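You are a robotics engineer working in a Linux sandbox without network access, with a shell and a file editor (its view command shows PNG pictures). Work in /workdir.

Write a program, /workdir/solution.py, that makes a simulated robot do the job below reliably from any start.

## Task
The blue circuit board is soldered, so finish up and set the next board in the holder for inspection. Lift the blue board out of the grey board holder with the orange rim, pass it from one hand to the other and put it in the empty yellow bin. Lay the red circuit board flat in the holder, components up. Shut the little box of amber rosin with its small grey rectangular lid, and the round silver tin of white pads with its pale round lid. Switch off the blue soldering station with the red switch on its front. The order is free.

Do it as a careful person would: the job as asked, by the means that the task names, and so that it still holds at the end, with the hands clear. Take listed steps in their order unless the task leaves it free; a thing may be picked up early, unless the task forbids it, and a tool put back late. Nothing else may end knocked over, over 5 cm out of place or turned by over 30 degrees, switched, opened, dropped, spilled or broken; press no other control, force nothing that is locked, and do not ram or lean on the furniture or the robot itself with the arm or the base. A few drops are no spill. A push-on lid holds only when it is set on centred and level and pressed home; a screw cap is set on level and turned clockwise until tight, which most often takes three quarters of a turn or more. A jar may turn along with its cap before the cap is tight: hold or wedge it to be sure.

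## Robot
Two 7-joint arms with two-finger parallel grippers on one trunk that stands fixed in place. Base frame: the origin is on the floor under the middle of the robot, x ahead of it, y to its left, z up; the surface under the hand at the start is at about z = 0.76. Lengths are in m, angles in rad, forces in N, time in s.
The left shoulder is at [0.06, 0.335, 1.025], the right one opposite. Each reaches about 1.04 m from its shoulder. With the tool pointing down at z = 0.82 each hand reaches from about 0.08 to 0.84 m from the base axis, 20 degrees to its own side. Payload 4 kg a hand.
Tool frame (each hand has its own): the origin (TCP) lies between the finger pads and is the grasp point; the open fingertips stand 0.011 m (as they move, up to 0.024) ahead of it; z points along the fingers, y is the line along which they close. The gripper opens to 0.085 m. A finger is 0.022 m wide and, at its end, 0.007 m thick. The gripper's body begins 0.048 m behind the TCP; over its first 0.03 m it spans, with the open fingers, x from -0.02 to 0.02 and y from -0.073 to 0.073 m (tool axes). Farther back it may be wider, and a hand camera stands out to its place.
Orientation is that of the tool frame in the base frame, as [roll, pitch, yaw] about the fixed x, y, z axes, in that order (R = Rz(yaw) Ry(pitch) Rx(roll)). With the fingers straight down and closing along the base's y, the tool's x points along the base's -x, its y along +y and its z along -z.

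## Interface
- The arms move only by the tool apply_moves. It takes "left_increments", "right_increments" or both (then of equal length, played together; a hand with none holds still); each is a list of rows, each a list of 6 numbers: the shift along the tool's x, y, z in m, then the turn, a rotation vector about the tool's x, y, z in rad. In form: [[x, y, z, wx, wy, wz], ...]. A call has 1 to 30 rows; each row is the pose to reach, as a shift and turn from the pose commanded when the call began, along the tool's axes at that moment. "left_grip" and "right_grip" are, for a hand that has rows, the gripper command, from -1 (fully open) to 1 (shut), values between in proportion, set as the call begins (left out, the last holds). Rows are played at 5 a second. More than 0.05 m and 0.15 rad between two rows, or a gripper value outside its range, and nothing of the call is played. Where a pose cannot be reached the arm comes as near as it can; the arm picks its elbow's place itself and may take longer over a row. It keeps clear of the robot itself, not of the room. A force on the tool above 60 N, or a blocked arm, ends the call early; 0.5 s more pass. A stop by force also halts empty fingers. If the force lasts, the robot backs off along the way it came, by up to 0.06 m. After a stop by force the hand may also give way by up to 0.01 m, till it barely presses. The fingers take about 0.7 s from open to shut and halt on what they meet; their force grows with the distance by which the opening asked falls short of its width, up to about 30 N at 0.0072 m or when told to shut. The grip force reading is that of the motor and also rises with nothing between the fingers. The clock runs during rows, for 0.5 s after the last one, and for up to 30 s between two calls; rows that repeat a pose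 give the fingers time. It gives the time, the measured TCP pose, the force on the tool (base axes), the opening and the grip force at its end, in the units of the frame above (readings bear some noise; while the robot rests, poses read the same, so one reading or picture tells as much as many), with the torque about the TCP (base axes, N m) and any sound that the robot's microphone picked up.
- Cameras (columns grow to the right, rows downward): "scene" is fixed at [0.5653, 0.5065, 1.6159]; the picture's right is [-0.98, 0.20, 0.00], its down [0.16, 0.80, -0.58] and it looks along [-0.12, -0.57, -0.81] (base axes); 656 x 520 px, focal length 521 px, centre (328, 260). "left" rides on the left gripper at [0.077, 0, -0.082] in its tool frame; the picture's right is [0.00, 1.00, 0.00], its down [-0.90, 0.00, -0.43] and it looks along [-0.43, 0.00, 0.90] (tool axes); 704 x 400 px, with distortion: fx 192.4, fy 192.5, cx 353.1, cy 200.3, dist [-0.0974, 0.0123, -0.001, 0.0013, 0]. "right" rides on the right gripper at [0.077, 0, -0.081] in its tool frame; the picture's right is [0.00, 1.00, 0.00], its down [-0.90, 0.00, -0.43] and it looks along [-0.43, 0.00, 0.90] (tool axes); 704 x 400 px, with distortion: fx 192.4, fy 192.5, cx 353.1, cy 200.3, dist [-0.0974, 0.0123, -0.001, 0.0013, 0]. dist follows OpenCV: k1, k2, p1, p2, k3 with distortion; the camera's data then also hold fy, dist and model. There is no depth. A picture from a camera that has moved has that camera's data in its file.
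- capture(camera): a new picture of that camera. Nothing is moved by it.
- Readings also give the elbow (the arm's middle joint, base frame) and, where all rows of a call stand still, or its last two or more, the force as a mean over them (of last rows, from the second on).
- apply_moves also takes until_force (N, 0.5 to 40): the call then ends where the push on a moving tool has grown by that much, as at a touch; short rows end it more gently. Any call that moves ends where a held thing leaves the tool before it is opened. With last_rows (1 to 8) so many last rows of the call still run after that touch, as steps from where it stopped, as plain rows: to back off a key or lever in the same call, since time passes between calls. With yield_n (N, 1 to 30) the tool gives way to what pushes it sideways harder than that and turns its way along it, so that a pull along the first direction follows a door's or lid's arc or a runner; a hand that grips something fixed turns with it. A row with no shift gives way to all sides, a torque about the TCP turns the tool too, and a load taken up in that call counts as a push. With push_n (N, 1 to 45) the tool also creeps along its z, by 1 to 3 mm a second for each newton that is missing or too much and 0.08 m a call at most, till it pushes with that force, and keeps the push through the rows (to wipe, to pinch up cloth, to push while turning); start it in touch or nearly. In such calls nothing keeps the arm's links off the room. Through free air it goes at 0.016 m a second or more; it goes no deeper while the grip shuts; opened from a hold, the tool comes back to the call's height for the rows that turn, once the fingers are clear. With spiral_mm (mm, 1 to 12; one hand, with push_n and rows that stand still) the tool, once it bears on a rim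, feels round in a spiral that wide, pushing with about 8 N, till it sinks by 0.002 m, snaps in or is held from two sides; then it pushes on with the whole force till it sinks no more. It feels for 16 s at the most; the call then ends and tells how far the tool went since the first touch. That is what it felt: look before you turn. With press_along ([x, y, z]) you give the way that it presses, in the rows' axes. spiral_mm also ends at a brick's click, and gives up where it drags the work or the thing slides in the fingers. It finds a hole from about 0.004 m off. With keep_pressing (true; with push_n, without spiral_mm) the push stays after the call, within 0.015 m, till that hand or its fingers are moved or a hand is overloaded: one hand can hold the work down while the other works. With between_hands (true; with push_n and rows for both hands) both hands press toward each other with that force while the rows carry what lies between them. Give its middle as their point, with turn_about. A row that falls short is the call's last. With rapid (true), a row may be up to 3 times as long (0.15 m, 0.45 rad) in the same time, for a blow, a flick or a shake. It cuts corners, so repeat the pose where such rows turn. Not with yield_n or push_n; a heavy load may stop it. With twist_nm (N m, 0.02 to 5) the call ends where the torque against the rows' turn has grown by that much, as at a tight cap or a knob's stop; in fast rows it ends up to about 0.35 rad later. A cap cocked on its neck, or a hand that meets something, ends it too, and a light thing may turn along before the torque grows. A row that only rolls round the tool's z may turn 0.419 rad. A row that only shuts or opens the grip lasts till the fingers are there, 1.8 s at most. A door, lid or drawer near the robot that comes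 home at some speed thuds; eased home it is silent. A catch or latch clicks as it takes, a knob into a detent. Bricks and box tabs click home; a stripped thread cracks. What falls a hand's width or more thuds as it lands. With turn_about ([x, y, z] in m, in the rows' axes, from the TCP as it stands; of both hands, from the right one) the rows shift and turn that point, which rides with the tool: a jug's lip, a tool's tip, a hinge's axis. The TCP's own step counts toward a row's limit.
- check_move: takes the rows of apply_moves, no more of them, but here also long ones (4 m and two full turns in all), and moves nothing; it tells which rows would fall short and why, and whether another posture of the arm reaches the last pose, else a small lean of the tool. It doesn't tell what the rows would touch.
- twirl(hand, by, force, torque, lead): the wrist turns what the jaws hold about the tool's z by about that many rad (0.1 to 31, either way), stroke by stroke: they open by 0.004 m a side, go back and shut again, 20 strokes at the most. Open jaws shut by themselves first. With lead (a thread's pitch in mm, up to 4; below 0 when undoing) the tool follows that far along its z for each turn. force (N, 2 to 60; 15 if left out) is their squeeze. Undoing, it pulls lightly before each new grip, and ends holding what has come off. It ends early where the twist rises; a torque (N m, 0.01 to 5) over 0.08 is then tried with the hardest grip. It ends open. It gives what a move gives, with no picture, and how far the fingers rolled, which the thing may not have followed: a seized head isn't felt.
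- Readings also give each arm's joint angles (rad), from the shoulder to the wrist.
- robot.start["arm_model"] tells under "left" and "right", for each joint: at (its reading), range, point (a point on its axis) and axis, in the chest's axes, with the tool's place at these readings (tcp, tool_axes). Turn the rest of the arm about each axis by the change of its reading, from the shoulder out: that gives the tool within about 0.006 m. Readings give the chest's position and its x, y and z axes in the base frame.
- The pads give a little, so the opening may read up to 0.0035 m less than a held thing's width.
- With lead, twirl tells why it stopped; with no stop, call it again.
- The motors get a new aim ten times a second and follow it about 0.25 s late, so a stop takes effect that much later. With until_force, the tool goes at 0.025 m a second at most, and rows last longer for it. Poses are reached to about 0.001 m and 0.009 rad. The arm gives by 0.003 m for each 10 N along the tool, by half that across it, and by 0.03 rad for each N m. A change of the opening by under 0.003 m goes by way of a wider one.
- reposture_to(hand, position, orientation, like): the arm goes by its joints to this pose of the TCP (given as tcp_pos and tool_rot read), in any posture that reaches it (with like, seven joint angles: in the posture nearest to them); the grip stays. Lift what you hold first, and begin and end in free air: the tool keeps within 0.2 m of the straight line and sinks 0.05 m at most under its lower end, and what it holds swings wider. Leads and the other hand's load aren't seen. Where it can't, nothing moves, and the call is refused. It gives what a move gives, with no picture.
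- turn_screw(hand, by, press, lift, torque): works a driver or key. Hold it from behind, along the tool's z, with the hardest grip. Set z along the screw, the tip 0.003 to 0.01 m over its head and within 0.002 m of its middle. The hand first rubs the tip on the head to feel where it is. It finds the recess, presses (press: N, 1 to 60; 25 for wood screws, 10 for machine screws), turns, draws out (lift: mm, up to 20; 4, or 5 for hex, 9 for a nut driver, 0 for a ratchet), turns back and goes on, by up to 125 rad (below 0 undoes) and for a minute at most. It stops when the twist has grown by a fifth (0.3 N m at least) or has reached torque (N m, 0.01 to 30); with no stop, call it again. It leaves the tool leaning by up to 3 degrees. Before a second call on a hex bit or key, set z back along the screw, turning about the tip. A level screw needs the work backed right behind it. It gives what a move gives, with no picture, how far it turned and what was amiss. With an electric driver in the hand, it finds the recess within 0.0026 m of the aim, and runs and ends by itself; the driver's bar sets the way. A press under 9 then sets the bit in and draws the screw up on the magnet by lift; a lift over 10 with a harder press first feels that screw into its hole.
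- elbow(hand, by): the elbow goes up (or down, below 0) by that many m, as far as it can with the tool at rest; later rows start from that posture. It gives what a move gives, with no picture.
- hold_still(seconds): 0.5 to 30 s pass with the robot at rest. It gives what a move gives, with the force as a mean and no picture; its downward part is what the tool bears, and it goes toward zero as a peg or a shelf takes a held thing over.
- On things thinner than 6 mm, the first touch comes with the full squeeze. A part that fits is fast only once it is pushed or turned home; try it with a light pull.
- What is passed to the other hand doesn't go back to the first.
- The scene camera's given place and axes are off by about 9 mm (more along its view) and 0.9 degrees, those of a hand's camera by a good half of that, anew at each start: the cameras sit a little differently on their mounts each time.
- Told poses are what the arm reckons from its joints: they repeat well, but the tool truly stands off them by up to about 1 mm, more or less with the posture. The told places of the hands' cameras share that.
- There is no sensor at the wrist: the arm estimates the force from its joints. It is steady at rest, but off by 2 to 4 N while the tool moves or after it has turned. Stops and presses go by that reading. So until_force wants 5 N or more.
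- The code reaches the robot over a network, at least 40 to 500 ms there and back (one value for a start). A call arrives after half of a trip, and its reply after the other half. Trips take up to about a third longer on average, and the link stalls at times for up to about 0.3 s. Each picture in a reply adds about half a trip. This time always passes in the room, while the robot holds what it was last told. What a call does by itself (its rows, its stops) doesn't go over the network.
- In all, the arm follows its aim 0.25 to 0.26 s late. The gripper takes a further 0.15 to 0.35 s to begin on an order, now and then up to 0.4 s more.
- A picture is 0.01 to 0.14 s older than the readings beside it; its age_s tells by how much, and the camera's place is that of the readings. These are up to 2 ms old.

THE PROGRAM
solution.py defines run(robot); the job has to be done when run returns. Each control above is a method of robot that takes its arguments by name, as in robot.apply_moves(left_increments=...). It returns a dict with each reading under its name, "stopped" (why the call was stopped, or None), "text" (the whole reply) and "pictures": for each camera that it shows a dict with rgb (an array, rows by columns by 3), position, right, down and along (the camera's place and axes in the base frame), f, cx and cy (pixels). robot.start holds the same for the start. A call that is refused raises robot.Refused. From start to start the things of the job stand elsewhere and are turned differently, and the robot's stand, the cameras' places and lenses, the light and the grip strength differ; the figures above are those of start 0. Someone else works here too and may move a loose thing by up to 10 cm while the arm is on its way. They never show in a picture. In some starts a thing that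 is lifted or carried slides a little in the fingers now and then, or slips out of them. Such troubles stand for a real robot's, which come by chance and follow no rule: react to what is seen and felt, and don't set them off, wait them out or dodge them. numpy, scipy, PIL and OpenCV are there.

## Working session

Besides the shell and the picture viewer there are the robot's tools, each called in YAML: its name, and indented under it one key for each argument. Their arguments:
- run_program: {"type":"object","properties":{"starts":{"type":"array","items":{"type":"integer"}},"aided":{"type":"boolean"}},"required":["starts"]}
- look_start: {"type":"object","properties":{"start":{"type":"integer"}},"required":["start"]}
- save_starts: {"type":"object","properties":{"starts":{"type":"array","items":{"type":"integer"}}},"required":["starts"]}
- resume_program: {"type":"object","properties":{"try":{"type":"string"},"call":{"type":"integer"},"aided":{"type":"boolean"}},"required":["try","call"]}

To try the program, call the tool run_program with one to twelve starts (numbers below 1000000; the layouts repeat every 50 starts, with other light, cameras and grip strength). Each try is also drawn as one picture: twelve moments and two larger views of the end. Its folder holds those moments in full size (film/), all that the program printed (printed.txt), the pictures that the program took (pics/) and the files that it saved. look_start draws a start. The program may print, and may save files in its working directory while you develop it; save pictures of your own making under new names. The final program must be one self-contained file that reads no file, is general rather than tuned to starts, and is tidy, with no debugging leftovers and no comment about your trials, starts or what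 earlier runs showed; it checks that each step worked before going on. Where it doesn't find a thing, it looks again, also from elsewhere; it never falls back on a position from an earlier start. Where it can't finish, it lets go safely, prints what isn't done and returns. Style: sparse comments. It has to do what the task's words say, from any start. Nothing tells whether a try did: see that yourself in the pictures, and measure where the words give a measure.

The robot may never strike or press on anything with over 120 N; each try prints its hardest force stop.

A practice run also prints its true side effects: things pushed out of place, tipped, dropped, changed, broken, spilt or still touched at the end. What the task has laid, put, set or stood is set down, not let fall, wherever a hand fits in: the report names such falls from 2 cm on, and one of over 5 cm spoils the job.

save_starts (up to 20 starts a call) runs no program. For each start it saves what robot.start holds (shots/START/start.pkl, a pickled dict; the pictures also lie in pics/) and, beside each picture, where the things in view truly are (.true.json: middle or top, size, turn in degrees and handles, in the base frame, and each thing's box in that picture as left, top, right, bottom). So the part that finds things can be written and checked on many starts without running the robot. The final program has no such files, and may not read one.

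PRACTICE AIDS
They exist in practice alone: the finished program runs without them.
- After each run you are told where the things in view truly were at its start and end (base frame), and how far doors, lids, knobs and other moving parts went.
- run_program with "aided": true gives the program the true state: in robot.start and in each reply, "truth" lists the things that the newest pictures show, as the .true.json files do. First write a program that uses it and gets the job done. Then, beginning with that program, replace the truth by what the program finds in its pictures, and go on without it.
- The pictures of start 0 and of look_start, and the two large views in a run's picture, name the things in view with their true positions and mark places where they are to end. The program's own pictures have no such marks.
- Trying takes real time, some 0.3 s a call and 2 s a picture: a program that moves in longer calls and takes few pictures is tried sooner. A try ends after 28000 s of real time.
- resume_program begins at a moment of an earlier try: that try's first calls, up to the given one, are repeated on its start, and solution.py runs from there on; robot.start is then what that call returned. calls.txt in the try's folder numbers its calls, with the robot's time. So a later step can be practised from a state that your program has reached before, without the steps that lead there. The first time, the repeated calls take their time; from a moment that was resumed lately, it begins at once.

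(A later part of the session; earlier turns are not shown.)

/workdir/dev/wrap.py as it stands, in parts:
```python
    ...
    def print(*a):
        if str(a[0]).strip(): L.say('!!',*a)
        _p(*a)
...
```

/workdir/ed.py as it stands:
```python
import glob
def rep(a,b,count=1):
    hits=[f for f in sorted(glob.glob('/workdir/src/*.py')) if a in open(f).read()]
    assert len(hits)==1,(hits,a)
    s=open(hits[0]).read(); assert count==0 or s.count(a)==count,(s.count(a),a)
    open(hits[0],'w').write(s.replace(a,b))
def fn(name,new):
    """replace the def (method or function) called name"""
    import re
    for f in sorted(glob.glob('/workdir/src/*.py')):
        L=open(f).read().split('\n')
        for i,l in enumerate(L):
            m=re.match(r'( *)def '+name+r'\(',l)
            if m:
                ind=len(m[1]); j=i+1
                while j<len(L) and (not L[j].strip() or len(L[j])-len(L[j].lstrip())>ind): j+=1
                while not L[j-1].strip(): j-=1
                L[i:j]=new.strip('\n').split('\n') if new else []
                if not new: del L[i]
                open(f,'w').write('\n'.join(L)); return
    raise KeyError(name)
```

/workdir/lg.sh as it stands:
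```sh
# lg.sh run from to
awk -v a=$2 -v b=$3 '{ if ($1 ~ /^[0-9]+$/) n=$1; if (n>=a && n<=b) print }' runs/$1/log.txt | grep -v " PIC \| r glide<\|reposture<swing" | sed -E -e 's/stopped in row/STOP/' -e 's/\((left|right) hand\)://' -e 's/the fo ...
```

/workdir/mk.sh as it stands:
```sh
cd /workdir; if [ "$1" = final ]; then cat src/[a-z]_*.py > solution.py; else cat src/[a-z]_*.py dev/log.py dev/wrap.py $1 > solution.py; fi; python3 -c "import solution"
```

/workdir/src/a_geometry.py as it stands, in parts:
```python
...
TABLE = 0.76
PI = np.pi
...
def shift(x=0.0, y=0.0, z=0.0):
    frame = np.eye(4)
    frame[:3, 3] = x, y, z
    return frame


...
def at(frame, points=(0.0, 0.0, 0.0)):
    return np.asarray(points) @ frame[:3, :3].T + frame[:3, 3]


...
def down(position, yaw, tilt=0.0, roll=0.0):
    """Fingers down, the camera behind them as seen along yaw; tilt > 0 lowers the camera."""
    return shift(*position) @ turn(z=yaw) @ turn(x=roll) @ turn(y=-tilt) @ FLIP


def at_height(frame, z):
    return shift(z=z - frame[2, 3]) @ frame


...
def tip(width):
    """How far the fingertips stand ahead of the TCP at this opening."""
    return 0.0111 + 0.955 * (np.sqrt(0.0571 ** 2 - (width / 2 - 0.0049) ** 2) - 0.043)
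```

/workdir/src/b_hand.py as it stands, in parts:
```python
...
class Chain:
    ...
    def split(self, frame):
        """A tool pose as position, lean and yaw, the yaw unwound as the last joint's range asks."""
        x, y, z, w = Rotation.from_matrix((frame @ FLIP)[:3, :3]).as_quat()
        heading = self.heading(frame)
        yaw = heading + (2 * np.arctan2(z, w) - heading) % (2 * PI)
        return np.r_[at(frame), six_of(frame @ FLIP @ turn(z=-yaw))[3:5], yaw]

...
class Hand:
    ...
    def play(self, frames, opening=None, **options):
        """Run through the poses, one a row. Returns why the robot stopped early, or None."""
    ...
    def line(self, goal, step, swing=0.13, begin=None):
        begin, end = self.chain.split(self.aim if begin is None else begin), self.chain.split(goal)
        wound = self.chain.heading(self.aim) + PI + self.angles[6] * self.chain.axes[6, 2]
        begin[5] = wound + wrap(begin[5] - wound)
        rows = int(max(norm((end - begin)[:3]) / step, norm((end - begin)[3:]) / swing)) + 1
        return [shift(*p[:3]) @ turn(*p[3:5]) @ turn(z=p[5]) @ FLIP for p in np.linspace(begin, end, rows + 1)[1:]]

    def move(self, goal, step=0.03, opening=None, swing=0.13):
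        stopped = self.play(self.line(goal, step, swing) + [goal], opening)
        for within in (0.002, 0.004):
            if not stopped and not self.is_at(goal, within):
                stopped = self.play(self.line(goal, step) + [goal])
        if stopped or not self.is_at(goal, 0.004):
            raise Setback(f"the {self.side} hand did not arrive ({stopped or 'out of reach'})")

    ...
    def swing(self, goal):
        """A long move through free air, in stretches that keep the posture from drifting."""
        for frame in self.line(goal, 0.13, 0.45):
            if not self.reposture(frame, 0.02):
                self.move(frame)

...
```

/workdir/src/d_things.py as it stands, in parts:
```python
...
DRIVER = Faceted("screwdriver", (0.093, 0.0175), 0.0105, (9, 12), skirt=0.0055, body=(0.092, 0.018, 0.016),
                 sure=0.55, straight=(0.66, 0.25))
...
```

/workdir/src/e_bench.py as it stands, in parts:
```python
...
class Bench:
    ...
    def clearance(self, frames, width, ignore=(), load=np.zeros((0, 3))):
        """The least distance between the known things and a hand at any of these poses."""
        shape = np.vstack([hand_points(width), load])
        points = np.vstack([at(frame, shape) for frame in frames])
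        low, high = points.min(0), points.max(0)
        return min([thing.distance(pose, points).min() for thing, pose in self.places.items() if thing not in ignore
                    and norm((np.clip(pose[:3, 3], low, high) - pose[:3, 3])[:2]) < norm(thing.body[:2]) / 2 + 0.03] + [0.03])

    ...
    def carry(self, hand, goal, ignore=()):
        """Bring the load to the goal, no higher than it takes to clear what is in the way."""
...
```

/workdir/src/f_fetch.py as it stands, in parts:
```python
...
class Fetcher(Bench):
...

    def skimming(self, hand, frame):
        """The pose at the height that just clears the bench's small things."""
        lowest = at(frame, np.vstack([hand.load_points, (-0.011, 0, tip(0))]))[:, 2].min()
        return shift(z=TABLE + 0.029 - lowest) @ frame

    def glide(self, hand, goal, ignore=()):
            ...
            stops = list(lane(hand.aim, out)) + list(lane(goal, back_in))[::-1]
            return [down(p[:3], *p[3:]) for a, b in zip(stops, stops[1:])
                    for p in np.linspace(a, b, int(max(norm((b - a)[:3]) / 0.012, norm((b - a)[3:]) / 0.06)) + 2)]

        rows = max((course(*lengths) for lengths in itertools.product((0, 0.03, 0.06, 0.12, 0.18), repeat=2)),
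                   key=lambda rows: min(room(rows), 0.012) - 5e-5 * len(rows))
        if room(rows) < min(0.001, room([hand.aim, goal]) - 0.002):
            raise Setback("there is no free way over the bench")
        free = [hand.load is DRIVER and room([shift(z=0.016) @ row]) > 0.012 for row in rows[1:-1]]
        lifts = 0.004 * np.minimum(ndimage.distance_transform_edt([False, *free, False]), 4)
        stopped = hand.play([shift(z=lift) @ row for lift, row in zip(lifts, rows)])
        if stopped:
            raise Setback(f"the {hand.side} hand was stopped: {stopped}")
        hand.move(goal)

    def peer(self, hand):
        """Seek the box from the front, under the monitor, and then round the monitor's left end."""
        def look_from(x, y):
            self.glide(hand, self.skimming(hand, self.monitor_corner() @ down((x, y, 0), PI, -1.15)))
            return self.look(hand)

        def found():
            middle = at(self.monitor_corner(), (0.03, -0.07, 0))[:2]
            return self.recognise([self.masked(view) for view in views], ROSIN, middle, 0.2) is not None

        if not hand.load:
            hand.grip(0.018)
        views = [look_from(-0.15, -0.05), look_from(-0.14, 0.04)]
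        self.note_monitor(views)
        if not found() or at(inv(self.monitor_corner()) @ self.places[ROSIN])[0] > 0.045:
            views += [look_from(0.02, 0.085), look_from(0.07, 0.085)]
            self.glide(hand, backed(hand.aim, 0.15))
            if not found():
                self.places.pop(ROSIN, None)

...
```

```bash
cd /workdir && python3 - <<'E'
from ed import *
fn('skimming','''    def skimming(self, hand, frame, least=0.029):
        """The pose at a height that just clears the bench's small things."""
        lowest = at(frame, np.vstack([hand.load_points, (-0.011, 0, tip(0))]))[:, 2].min() - TABLE
        return shift(z=np.clip(lowest, least, 0.045) - lowest) @ frame
''')
rep('''        free = [hand.load is DRIVER and room([shift(z=0.016) @ row]) > 0.012 for row in rows[1:-1]]
        lifts = 0.004 * np.minimum(ndimage.distance_transform_edt([False, *free, False]), 4)
        stopped = hand.play([shift(z=lift) @ row for lift, row in zip(lifts, rows)])
''','''        highs = [self.skimming(hand, row, 0.045) for row in rows]
        free = [hand.load is DRIVER and room([high]) > 0.008 for high in highs[1:-1]]
        shares = np.minimum(ndimage.distance_transform_edt([False, *free, False]) / 4, 1)
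        stopped = hand.play([row + share * (high - row) for row, high, share in zip(rows, highs, shares)])
''')
rep('''down((x, y, 0), PI, -1.15)))''','''down((x, y, 0), PI, -1.15), 0.041))''')
rep('''look_from(-0.15, -0.05), look_from(-0.14, 0.04)''','''look_from(-0.17, -0.05), look_from(-0.16, 0.04)''')
fn('carry','''    def carry(self, hand, goal):
        """Bring the load to the goal, no higher and no farther round than it takes to clear what is in the way."""
        lows = [TABLE + 0.04 + frame[2, 3] - at(frame, hand.load_points)[:, 2].min() for frame in (hand.aim, goal)]

        def route(back, extra):
            begin, end = (at_height(frame, max(frame[2, 3], low + extra)) for frame, low in zip((hand.aim, goal), lows))
            return [begin, shift(-back) @ begin, shift(-back) @ end, end] if back else [begin, end]

        def room(stops):
            frames = [frame for a, b in zip(stops, stops[1:]) for frame in hand.line(b, 0.015, begin=a)]
            return min(round(self.clearance(frames, hand.width, (hand.load,), hand.load_points), 3), 0.008)

        begin, *stops = max((route(back, extra) for back in (0, 0.1) for extra in np.arange(0, 0.09, 0.01)), key=room)
        hand.move(begin)
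        for stop in stops:
            hand.swing(stop)
        hand.move(goal)
''')
E
grep -n "carry(" src/*.py | cut -c1-150; sh lg.sh 036_start109 106 126 150;  sh lg.sh 036_start124 118 124 150; sh lg.sh 036_start138 118 124 150
```

```text
src/e_bench.py:77:    def carry(self, hand, goal):
src/e_bench.py:283:        self.carry(hand, shift(z=0.015) @ goal)
src/g_job.py:78:        self.carry(giver, board @ inv(giver.held))
src/g_job.py:114:        self.carry(hand, shift(z=0.068) @ self.pose_in_bin(hand))
src/g_job.py:117:        self.carry(hand, shift(z=0.068) @ goal)
src/g_job.py:152:        self.carry(hand, self.peek_pose(hand, shift(z=0.026) @ holder @ ways[index] @ inv(hand.held)))
src/g_job.py:154:        self.carry(hand, shift(z=0.016) @ holder @ ways[index] @ inv(hand.held))
src/g_job.py:234:        self.carry(hand, self.peek_pose(hand, shift(z=0.04 - seat) @ frames[index]))
src/g_job.py:236:        self.carry(hand, shift(z=0.04 - seat) @ goal)
107 214s r move<travel<inspect 300.1 116.5 890.5 | -0.00 1.45 F -3.5 -1.5 1.4 w 85.3 q 1.1 0.6 0.0 1.5 -0.0 1.0 0.4
  ## rec tin lid 268.7 118.7 760.1 yaw 0.0 tilt 0.0 ERR -1.3 -1.3 0.6 yaw 0.0 tt 0 shares [1.0, 0.58, 0.16, 0.15, 0.17]
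110 217s r move<travel<pick 268.5 118.4 808.6 | 0.00 1.57 F -2.8 -1.2 0.8 w 73.3 q 1.1 0.7 -0.0 1.7 0.0 0.8 0.4
  ## fit:pick tin lid 269.0 118.3 760.1 yaw 2.6 tilt 0.0 ERR -1.0 -1.7 0.6 yaw 0.0 tt 0 shares [1.0]
  ## fit:pick tin lid 268.9 118.5 760.2 yaw 0.2 tilt 0.0 ERR -1.1 -1.5 0.7 yaw 0.0 tt 0 shares [1.0]
112 219s r move<settle<pick 269.1 118.7 787.4 | -0.00 1.57 F -2.6 -1.1 0.4 w 73.3 q 1.1 0.8 -0.0 1.7 0.0 0.7 0.4
113 222s r feel<pick<shut 269.4 119.0 774.7 | 0.00 1.57 F 0.6 -1.1 1.8 w 73.3 q 1.1 0.8 -0.0 1.7 0.0 0.7 0.4 STOP 8  touch
114 223s r move<pick<shut 268.2 118.0 778.1 | -0.00 1.58 F -0.7 -0.1 -0.5 w 73.3 q 1.1 0.8 -0.0 1.7 0.0 0.7 0.4
115 229s r grip<pick<shut 269.9 121.2 786.0 | -0.01 1.58 F 0.6 -1.4 13.7 w 0.0 q 1.1 0.8 -0.0 1.7 0.0 0.7 0.4
116 232s r grip<pick<shut 270.1 121.1 785.5 | -0.01 1.58 F -0.3 0.8 0.8 w 73.3 q 1.1 0.8 -0.0 1.7 0.0 0.7 0.4
!! shut the tin: the fingers missed the tin lid
117 234s r rise<travel<inspect 268.9 118.7 881.8 | 0.00 1.57 F -0.3 -1.3 -0.4 w 73.3 q 1.1 0.6 -0.1 1.6 0.0 1.0 0.4
119 237s r move<travel<inspect 238.9 118.4 890.2 | 0.00 1.58 F 0.6 -1.2 -0.5 w 85.3 q 1.2 0.6 -0.0 1.6 0.0 1.0 0.4
122 240s r move<travel<inspect 298.7 118.7 889.8 | 0.00 1.58 F 0.4 -0.7 0.4 w 85.3 q 1.1 0.6 -0.0 1.5 0.0 1.0 0.5
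  ## rec tin lid 270.9 120.7 760.1 yaw 0.0 tilt 0.0 ERR -1.1 -1.3 0.6 yaw 0.0 tt 0 shares [1.0, 0.56, 0.17, 0.14, 0.22]
125 243s r move<travel<pick 270.9 120.6 807.9 | 0.00 1.58 F 0.0 0.9 2.1 w 73.3 q 1.1 0.7 -0.0 1.6 0.0 0.8 0.4
  ## fit:pick tin lid 271.3 120.7 760.1 yaw 0.1 tilt 0.0 ERR -0.7 -1.3 0.6 yaw 0.0 tt 0 shares [1.0]
  ## fit:pick tin lid 271.1 120.7 760.2 yaw 0.1 tilt 0.0 ERR -0.9 -1.3 0.7 yaw 0.0 tt 0 shares [1.0]
  ## fit:pick tin lid 271.4 118.6 760.2 yaw 0.0 tilt 0.0 ERR 1.4 -1.4 0.7 yaw 0.0 tt 0 shares [1.0]
  ## fit:pick tin lid 271.2 118.8 760.3 yaw -0.0 tilt 0.0 ERR 1.2 -1.2 0.8 yaw 0.0 tt 0 shares [1.0]
119 253s r move<settle<pick 271.1 118.8 787.7 | 0.00 1.57 F -2.1 2.9 -0.4 w 73.3 q 1.1 0.8 -0.0 1.7 0.0 0.7 0.4
120 256s r feel<pick<shut 271.1 118.8 775.5 | 0.00 1.57 F 2.2 -1.9 1.9 w 73.3 q 1.1 0.8 -0.0 1.7 0.0 0.7 0.4 STOP 8  touch
121 257s r move<pick<shut 271.3 119.0 778.8 | 0.00 1.57 F 1.2 -1.2 -0.5 w 73.3 q 1.1 0.8 -0.0 1.7 0.0 0.7 0.4
122 260s r grip<pick<shut 273.0 121.4 786.4 | -0.01 1.57 F 0.4 -0.8 15.1 w 0.0 q 1.1 0.8 -0.0 1.7 0.0 0.7 0.4
123 263s r grip<pick<shut 273.1 121.2 786.1 | -0.01 1.57 F 0.3 -1.9 0.6 w 73.7 q 1.1 0.8 -0.0 1.7 0.0 0.7 0.4
!! shut the tin: the fingers missed the tin lid
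124 264s r rise<travel<inspect 271.4 119.4 882.6 | -0.00 1.57 F 1.1 -0.6 0.7 w 73.7 q 1.1 0.6 -0.1 1.6 0.0 1.0 0.4
  ## fit:pick tin lid 321.9 169.7 760.4 yaw -0.0 tilt 0.0 ERR 1.9 -0.3 0.9 yaw 0.0 tt 0 shares [1.0]
  ## fit:pick tin lid 321.8 169.9 760.5 yaw -0.0 tilt 0.0 ERR 1.8 -0.1 1.0 yaw 0.0 tt 0 shares [1.0]
119 241s r move<settle<pick 322.0 169.9 787.7 | 0.00 1.57 F -0.7 -0.7 0.4 w 73.3 q 1.1 0.9 -0.0 1.4 0.0 0.9 0.5
120 243s r feel<pick<shut 322.0 169.9 775.5 | 0.00 1.57 F -0.4 0.1 1.5 w 73.3 q 1.1 0.9 -0.0 1.4 0.0 0.9 0.5 STOP 8  touch
121 245s r move<pick<shut 322.3 169.9 778.6 | 0.00 1.57 F 0.0 -0.1 -0.3 w 73.3 q 1.1 0.9 -0.0 1.4 0.0 0.9 0.5
122 247s r grip<pick<shut 320.4 173.3 786.5 | -0.01 1.57 F -4.1 0.1 11.8 w 0.0 q 1.1 0.9 -0.0 1.4 0.0 0.9 0.5
123 250s r grip<pick<shut 320.2 173.5 786.7 | 3.13 -0.01 1.57 F -1.1 0.2 -0.6 w 72.9 q 1.1 0.9 -0.0 1.4 0.0 0.9 0.5
!! shut the tin: the fingers missed the tin lid
124 251s r rise<travel<inspect 321.7 170.2 882.2 | 3.13 -0.00 1.57 F 0.8 0.8 -0.8 w 72.9 q 1.1 0.7 -0.0 1.3 0.0 1.1 0.5
```

```bash
cd /workdir && cat > dev/t30.py <<'E'
import glob,re,sys
out=[]
for f in sorted(glob.glob('/workdir/runs/0*/log.txt')):
    if int(f.split('/')[-2][:3])<int(sys.argv[1]): continue
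    L=[l for l in open(f) if l[0].isdigit()]
    for i,l in enumerate(L[:-2]):
        if ' feel<pick<shut<shut_tin' in l:
            def P(l):
                a=l.split(); k=a.index('|'); return a[2],[float(x) for x in a[k-3:k]],[float(x) for x in a[k+1:k+4]],float(a[a.index('w')+1]),float(a[a.index('F')+3])
            j=next((j for j in range(i+1,min(i+5,len(L))) if 'grip<pick' in L[j]),None)
            if not j: continue
            t,m,g=P(l),P(L[j-1]),P(L[j])
            out.append((g[3]>55,t[0],round(t[2][2],1),'%s %s yaw %.1f touch %.1f F%.1f %s at %.1f after %.1f F%.1f w %.1f'%(f.split('/')[-2][1:].replace('_start','.'),t[0],t[2][2],t[1][2],t[4],'touch' in l,m[1][2],g[1][2],g[4],g[3])))
for o in sorted(out): print(o[-1])
E
python3 dev/t30.py 27
```

```text
30.74 r yaw 1.6 touch 775.1 F1.1 False at 778.6 after 786.3 F15.4 w 0.0
36.109 r yaw 1.6 touch 774.7 F1.8 False at 778.1 after 786.0 F13.7 w 0.0
36.124 r yaw 1.6 touch 775.5 F1.9 False at 778.8 after 786.4 F15.1 w 0.0
36.138 r yaw 1.6 touch 775.5 F1.5 False at 778.6 after 786.5 F11.8 w 0.0
30.62 r yaw 2.9 touch 795.6 F-1.9 False at 802.9 after 810.6 F5.9 w 17.7
28.36 l yaw -2.2 touch 775.7 F-1.7 False at 778.9 after 779.0 F-3.2 w 62.3
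36.126 l yaw -1.8 touch 775.3 F0.2 False at 778.1 after 778.9 F0.9 w 62.4
30.81 l yaw -1.2 touch 775.5 F3.3 False at 778.4 after 778.8 F0.5 w 62.0
30.63 l yaw -0.4 touch 775.3 F1.7 False at 778.9 after 778.9 F2.8 w 62.0
28.32 l yaw -0.1 touch 775.4 F0.2 False at 778.8 after 779.0 F1.3 w 62.9
27.20 l yaw -0.0 touch 775.1 F-0.7 False at 777.9 after 778.8 F-2.0 w 62.8
27.3 l yaw 0.0 touch 775.2 F-0.2 False at 778.4 after 778.6 F-2.2 w 62.8
28.27 l yaw -0.0 touch 775.3 F1.6 False at 778.5 after 778.7 F1.1 w 62.6
28.28 l yaw 0.0 touch 775.3 F1.3 False at 778.1 after 778.5 F-0.4 w 62.9
29.30 l yaw 0.0 touch 775.2 F0.1 False at 778.3 after 778.5 F-0.6 w 62.7
29.37 l yaw 0.0 touch 775.1 F2.1 False at 778.8 after 779.0 F2.9 w 62.9
29.39 l yaw 0.0 touch 775.3 F2.7 False at 778.3 after 778.4 F0.5 w 62.9
29.5 l yaw 0.0 touch 775.2 F-0.1 False at 778.3 after 778.7 F-0.7 w 62.8
30.77 l yaw 0.0 touch 775.4 F1.4 False at 778.5 after 779.3 F1.1 w 62.8
36.55 l yaw -0.0 touch 775.5 F0.7 False at 778.3 after 778.8 F-1.1 w 62.7
36.80 l yaw 0.0 touch 775.4 F1.4 False at 778.3 after 778.9 F1.3 w 62.9
27.6 l yaw 0.1 touch 775.1 F0.0 False at 778.4 after 778.8 F-0.8 w 62.4
27.11 l yaw 0.4 touch 775.3 F0.9 False at 778.3 after 778.6 F-0.7 w 62.0
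30.59 l yaw 0.4 touch 775.0 F0.3 False at 778.3 after 778.6 F-1.4 w 62.9
28.18 l yaw 0.6 touch 775.1 F1.6 False at 778.6 after 778.9 F-0.3 w 62.7
29.34 l yaw 0.8 touch 774.9 F0.1 False at 778.0 after 778.5 F1.2 w 60.8
30.88 l yaw 0.9 touch 775.4 F2.7 False at 778.5 after 779.0 F3.8 w 62.1
29.34 l yaw 1.1 touch 774.9 F1.5 False at 778.3 after 778.4 F-1.2 w 62.3
28.31 l yaw 1.2 touch 775.5 F0.1 False at 778.6 after 778.9 F-1.2 w 62.4
30.59 l yaw 1.2 touch 775.1 F0.2 False at 778.5 after 778.5 F-0.5 w 61.9
36.131 l yaw 1.2 touch 775.5 F1.2 False at 778.8 after 778.8 F-0.5 w 62.3
29.34 l yaw 1.4 touch 774.7 F0.2 False at 777.9 after 778.3 F-0.9 w 62.3
30.62 r yaw -0.8 touch 793.8 F1.4 False at 800.9 after 801.0 F2.4 w 60.7
28.36 r yaw 0.8 touch 775.1 F-0.3 False at 778.3 after 778.6 F1.7 w 60.7
30.62 r yaw 0.8 touch 794.3 F2.3 False at 802.0 after 802.0 F1.4 w 62.1
30.86 r yaw 0.8 touch 775.2 F1.7 False at 778.8 after 779.1 F1.4 w 60.8
27.14 r yaw 1.2 touch 775.1 F-1.4 False at 778.4 after 778.9 F-0.6 w 62.1
27.10 r yaw 1.4 touch 774.3 F-0.6 False at 777.5 after 778.0 F1.4 w 61.1
28.24 r yaw 1.5 touch 775.1 F0.6 False at 778.4 after 778.6 F-1.3 w 62.8
29.21 r yaw 1.5 touch 775.2 F1.2 False at 778.5 after 778.5 F0.6 w 62.4
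30.74 r yaw 1.5 touch 775.0 F1.0 False at 778.2 after 778.4 F1.0 w 62.7
27.15 r yaw 1.6 touch 775.9 F1.2 False at 779.1 after 779.2 F-2.1 w 62.6
27.16 r yaw 1.6 touch 775.3 F1.0 False at 778.7 after 779.1 F2.4 w 62.9
27.16 r yaw 1.6 touch 775.4 F-0.4 False at 778.5 after 779.0 F-1.1 w 62.9
27.17 r yaw 1.6 touch 775.1 F0.8 False at 777.9 after 778.5 F-2.0 w 62.7
28.22 r yaw 1.6 touch 775.3 F1.1 False at 778.3 after 778.5 F-0.4 w 62.9
28.23 r yaw 1.6 touch 775.1 F2.0 False at 778.4 after 778.6 F0.7 w 62.7
28.25 r yaw 1.6 touch 775.1 F1.1 False at 778.3 after 778.5 F-0.7 w 62.8
28.29 r yaw 1.6 touch 775.3 F0.3 False at 778.3 after 778.6 F-0.5 w 62.7
29.12 r yaw 1.6 touch 775.4 F1.3 False at 779.2 after 779.2 F-0.7 w 62.8
29.35 r yaw 1.6 touch 775.6 F-0.2 False at 778.8 after 779.0 F0.3 w 62.9
29.38 r yaw 1.6 touch 775.2 F0.7 False at 778.4 after 778.6 F-0.5 w 62.8
29.9 r yaw 1.6 touch 775.2 F1.9 False at 778.3 after 778.6 F1.2 w 62.9
30.117 r yaw 1.6 touch 775.0 F1.0 False at 778.0 after 778.2 F0.0 w 62.9
30.21 r yaw 1.6 touch 775.0 F2.2 False at 778.5 after 778.4 F1.1 w 62.9
30.62 r yaw 1.6 touch 775.5 F2.8 False at 778.5 after 778.8 F0.5 w 62.8
30.71 r yaw 1.6 touch 775.5 F0.8 False at 778.4 after 778.6 F-1.8 w 62.6
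30.76 r yaw 1.6 touch 774.8 F-0.2 False at 777.9 after 778.1 F-0.2 w 62.6
36.109 r yaw 1.6 touch 774.7 F1.8 False at 778.1 after 778.1 F0.0 w 62.8
36.112 r yaw 1.6 touch 775.5 F2.2 False at 778.6 after 778.6 F-1.2 w 62.6
36.121 r yaw 1.6 touch 775.9 F1.6 False at 779.1 after 779.2 F-0.1 w 62.8
36.124 r yaw 1.6 touch 775.3 F0.6 False at 778.8 after 779.3 F3.6 w 62.8
36.126 r yaw 1.6 touch 775.6 F1.2 False at 778.6 after 779.1 F-0.6 w 62.8
36.138 r yaw 1.6 touch 775.5 F1.1 False at 778.5 after 778.8 F-0.4 w 62.8
36.167 r yaw 1.7 touch 775.3 F1.6 False at 778.2 after 778.8 F1.2 w 62.0
29.25 r yaw 1.8 touch 775.3 F1.3 False at 778.6 after 778.6 F2.3 w 61.6
27.7 r yaw 2.0 touch 775.8 F0.3 False at 778.8 after 779.1 F-1.3 w 61.9
```

```bash
cd /workdir && sh mk.sh && wc -l solution.py src/*.py && cat src/a_geometry.py src/b_hand.py
```

```text
  1575 solution.py
    84 src/a_geometry.py
   205 src/b_hand.py
   107 src/c_camera.py
   250 src/d_things.py
   287 src/e_bench.py
   278 src/f_fetch.py
   295 src/g_job.py
  3081 total
"""Finish up at the soldering bench: swap the boards, shut both containers, switch the station off.

Poses are 4x4 frames in the base frame. A thing's frame lies in the middle of its underside.
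"""
import functools
import itertools

import cv2
import numpy as np
from scipy import ndimage
from scipy.optimize import least_squares
from scipy.spatial.transform import Rotation

TABLE = 0.76
PI = np.pi
FLIP = np.diag([-1.0, 1.0, -1.0, 1.0])
norm, inv = np.linalg.norm, np.linalg.inv


class Setback(Exception):
    """A step did not go as planned; it may be tried again after a new look."""


# ---------------------------------------------------------------- geometry

def shift(x=0.0, y=0.0, z=0.0):
    frame = np.eye(4)
    frame[:3, 3] = x, y, z
    return frame


def turn(x=0.0, y=0.0, z=0.0):
    frame = np.eye(4)
    frame[:3, :3] = cv2.Rodrigues(np.array([x, y, z], float))[0]
    return frame


def nudge(six):
    return shift(*six[:3]) @ turn(*six[3:])


def six_of(frame):
    return np.r_[frame[:3, 3], Rotation.from_matrix(frame[:3, :3]).as_rotvec()]


def at(frame, points=(0.0, 0.0, 0.0)):
    return np.asarray(points) @ frame[:3, :3].T + frame[:3, 3]


def wrap(angle):
    return (angle + PI) % (2 * PI) - PI


def bearing(vector):
    return np.arctan2(vector[1], vector[0])


def yaw_of(frame):
    return bearing(frame[:, 0])


def tilt_of(frame):
    return np.arccos(np.clip(frame[2, 2], -1, 1))


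def down(position, yaw, tilt=0.0, roll=0.0):
    """Fingers down, the camera behind them as seen along yaw; tilt > 0 lowers the camera."""
    return shift(*position) @ turn(z=yaw) @ turn(x=roll) @ turn(y=-tilt) @ FLIP


def at_height(frame, z):
    return shift(z=z - frame[2, 3]) @ frame


def backed(frame, distance):
    """A leaning tool's pose, drawn back level."""
    return shift(*at(turn(z=bearing(frame[:, 2])), (-distance, 0, 0))) @ frame


def tip(width):
    """How far the fingertips stand ahead of the TCP at this opening."""
    return 0.0111 + 0.955 * (np.sqrt(0.0571 ** 2 - (width / 2 - 0.0049) ** 2) - 0.043)


# ---------------------------------------------------------------- arms

def finger_points(width, side):
    """Cross-sections of one finger in the tool frame, from its tip to its knuckle."""
    knuckle = 0.063 - 0.38 * width
    levels = [(0.011, 0.007, tip(width)), (0.011, 0.013, tip(width) - 0.02), (0.0135, 0.027, tip(width) - 0.045),
              (0.02, knuckle, -0.05), (0.02, knuckle, -0.07)]
    return np.array([[(x, side * (width / 2 + y), z) for x in (-half, half) for y in (0, thick)]
                     for half, thick, z in levels])


@functools.lru_cache(64)
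def hand_points(width):
    """Points on the whole hand in the tool frame: fingers, wrist, camera and its mount."""
    fingers = [np.linspace(a, b, 4).reshape(-1, 3) for side in (-1, 1)
               for levels in [finger_points(width, side)] for a, b in zip(levels, levels[1:])]
    wrist = [(0.046 * np.cos(a), 0.046 * np.sin(a), -z) for a in np.arange(12) * PI / 6 for z in np.arange(0.08, 0.36, 0.025)]
    blocks = [(x, side * y, -z) for side in (-1, 0, 1) for x, y, z in
              [(-0.055, 0.016, 0.075), (-0.055, 0.016, 0.115), (0.062, 0.015, 0.086), (0.089, 0.015, 0.074),
               (0.097, 0.015, 0.088), (0.105, 0.015, 0.104), (0.085, 0.046, 0.135), (0.085, 0.046, 0.165)]]
    return np.vstack([*fingers, wrist, blocks])


class Chain:
    """Kinematics of one arm."""

    def __init__(self, model, chest):
        self.home = np.array(model["at"])
        self.low = np.array(model["range"])[:, 0] + 0.15
        self.high = np.array(model["range"])[:, 1] - (0.15, 0.15, 0.15, 0.05, 0.15, 0.15, 0.15)
        self.points = at(chest, model["point"])
        self.axes = np.array(model["axis"]) @ chest[:3, :3].T
        self.tool = chest @ shift(*model["tcp"])
        self.tool[:3, :3] = Rotation.from_matrix(chest[:3, :3] @ np.array(model["tool_axes"]).T).as_matrix()
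        self.shoulder = self.points[1]

    def forward(self, angles):
        moved, points, axes = np.eye(4), [], []
        for point, axis, angle in zip(self.points, self.axes, angles - self.home):
            points.append(at(moved, point))
            axes.append(moved[:3, :3] @ axis)
            moved = moved @ turn(*axis * angle)
            moved[:3, 3] += points[-1] - at(moved, point)
        return moved @ self.tool, np.array(points), np.array(axes)

    def heading(self, frame):
        return bearing(at(frame, (0, 0, -0.31)) - self.shoulder)

    def split(self, frame):
        """A tool pose as position, lean and yaw, the yaw unwound as the last joint's range asks."""
        x, y, z, w = Rotation.from_matrix((frame @ FLIP)[:3, :3]).as_quat()
        heading = self.heading(frame)
        yaw = heading + (2 * np.arctan2(z, w) - heading) % (2 * PI)
        return np.r_[at(frame), six_of(frame @ FLIP @ turn(z=-yaw))[3:5], yaw]

    def solve(self, frame):
        """Joint angles with the elbow up and the forearm untwisted, or None if the pose is out of easy reach."""
        heading, side = self.heading(frame), self.axes[0, 2]
        roll = (self.split(frame)[5] - heading - PI) * self.axes[6, 2]
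        angles = np.array([heading * side, 0.7, 0.0, 1.2, 0.0, 1.0, roll])
        for _ in range(40):
            tool, points, axes = self.forward(angles)
            miss = np.r_[at(frame) - at(tool), 0.3 * six_of(frame @ inv(tool))[3:]]
            if norm(miss) < 2e-4:
                return angles
            jacobian = np.vstack([np.cross(axes, at(tool) - points).T, 0.3 * axes.T])
            jacobian[:, 4] = 0
            step = jacobian.T @ np.linalg.solve(jacobian @ jacobian.T + 1e-4 * np.eye(6), miss)
            angles = np.clip(angles + step / max(1, abs(step).max() / 0.4), self.low, self.high)
        return None

    def unwinding(self, angles, goal):
        """Postures that lead to the goal's usual one while the tool only swivels about the goal's place."""
        for posture in np.linspace(angles, self.solve(goal), 7)[1:]:
            for _ in range(8):
                tool, points, axes = self.forward(posture)
                step = np.linalg.pinv(np.cross(axes, at(tool) - points).T) @ at(goal - tool)
                posture = np.clip(posture + step, self.low, self.high)
            yield posture


class Hand:
    def __init__(self, robot, side, readings):
        self.robot, self.side, self.readings = robot, side, readings
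        chest = shift(*readings["chest position"])
        chest[:3, :3] = np.array(readings["chest axes"]).T
        self.chain = Chain(readings["arm_model"][side], chest)
        self.aim = self.pose
        self.mount = np.zeros(6)
        self.heard = []
        self.survey = []
        self.load = self.held = self.held_width = None

    @property
    def pose(self):
        frame = shift(*self.readings[self.side + "_tcp_pos"])
        frame[:3, :3] = Rotation.from_euler("xyz", self.readings[self.side + "_tool_rot"]).as_matrix()
        return frame

    @property
    def width(self):
        return self.readings[self.side + "_width"]

    @property
    def angles(self):
        return np.array(self.readings[self.side + "_joint angles"])

    @property
    def load_points(self):
        return at(self.held, self.load.hull) if self.load else np.zeros((0, 3))

    def call(self, control, **arguments):
        try:
            reply = getattr(self.robot, control)(**arguments)
        except self.robot.Refused as refusal:
            raise Setback(f"{control} was refused: {refusal}") from refusal
        self.readings.update(reply)
        self.heard += [line for line in reply["text"].splitlines() if line.startswith("heard")]
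        return reply

    def play(self, frames, opening=None, **options):
        """Run through the poses, one a row. Returns why the robot stopped early, or None."""
        if opening is not None:
            options[self.side + "_grip"] = float(np.clip(1 - 2 * opening / 0.085, -1, 1))
        for first in range(0, len(frames), 30):
            part = frames[first:first + 30]
            options[self.side + "_increments"] = [six_of(inv(self.aim) @ frame).tolist() for frame in part]
            stopped = self.call("apply_moves", **options)["stopped"]
            self.aim = part[-1] if not stopped and self.is_at(part[-1], 0.002) else self.pose
            if stopped or self.aim is not part[-1]:
                return stopped
        return None

    def is_at(self, frame, within):
        miss = six_of(inv(frame) @ self.pose)
        return norm(miss[:3]) < within and norm(miss[3:]) < 12 * within

    def line(self, goal, step, swing=0.13, begin=None):
        begin, end = self.chain.split(self.aim if begin is None else begin), self.chain.split(goal)
        wound = self.chain.heading(self.aim) + PI + self.angles[6] * self.chain.axes[6, 2]
        begin[5] = wound + wrap(begin[5] - wound)
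        rows = int(max(norm((end - begin)[:3]) / step, norm((end - begin)[3:]) / swing)) + 1
        return [shift(*p[:3]) @ turn(*p[3:5]) @ turn(z=p[5]) @ FLIP for p in np.linspace(begin, end, rows + 1)[1:]]

    def move(self, goal, step=0.03, opening=None, swing=0.13):
        stopped = self.play(self.line(goal, step, swing) + [goal], opening)
        for within in (0.002, 0.004):
            if not stopped and not self.is_at(goal, within):
                stopped = self.play(self.line(goal, step) + [goal])
        if stopped or not self.is_at(goal, 0.004):
            raise Setback(f"the {self.side} hand did not arrive ({stopped or 'out of reach'})")

    def settle(self, goal):
        """Move there, then cancel what the joints' friction leaves over by coming down anew."""
        self.move(goal, 0.015)
        for _ in range(2):
            miss = (at(goal, (0, 0, 0.02)) - at(self.pose, (0, 0, 0.02)))[:2]
            if norm(miss) > 0.0005:
                self.play([shift(*miss, z) @ self.aim for z in (0.008, 0.008, 0.004, 0, 0)])

    def feel(self, goal, force=5, step=0.002):
        """Move slowly toward the goal; true if something was touched on the way."""
        return self.play(self.line(goal, step, 0.03), until_force=force) is not None

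    def land(self, goal, beyond):
        """Feel down till the load bears. The force reading jumps as the arm sets off, so an early touch is tried again."""
        for force in (5, 8):
            if not self.feel(shift(z=-beyond) @ goal, force, 0.0013) or self.pose[2, 3] < goal[2, 3] + 0.002:
                break

    def grip(self, opening):
        self.play([self.aim] * 3, opening)
        return self.width

    def press(self, force):
        self.play([self.aim] * 8, push_n=force)

    def take_posture(self, goal, angles):
        try:
            stopped = self.call("reposture_to", hand=self.side, position=at(goal).tolist(), like=angles.tolist(),
                                orientation=Rotation.from_matrix(goal[:3, :3]).as_euler("xyz").tolist())["stopped"]
        except Setback:
            return False
        self.aim = self.pose if stopped else goal
        if stopped:
            raise Setback(f"the {self.side} hand was stopped: {stopped}")
        return True

    def reposture(self, goal, stray):
        """Go by the joints to the usual posture, unless the tool would stray too far from the line."""
        angles = self.chain.solve(goal)
        if angles is None or norm(at(self.chain.forward((angles + self.angles) / 2)[0] - (goal + self.pose) / 2)) > stray:
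            return False
        return self.take_posture(goal, angles)

    def swing(self, goal):
        """A long move through free air, in stretches that keep the posture from drifting."""
        for frame in self.line(goal, 0.13, 0.45):
            if not self.reposture(frame, 0.02):
                self.move(frame)

    def reaches(self, *frames):
        return all(self.chain.solve(frame) is not None for frame in frames)
```

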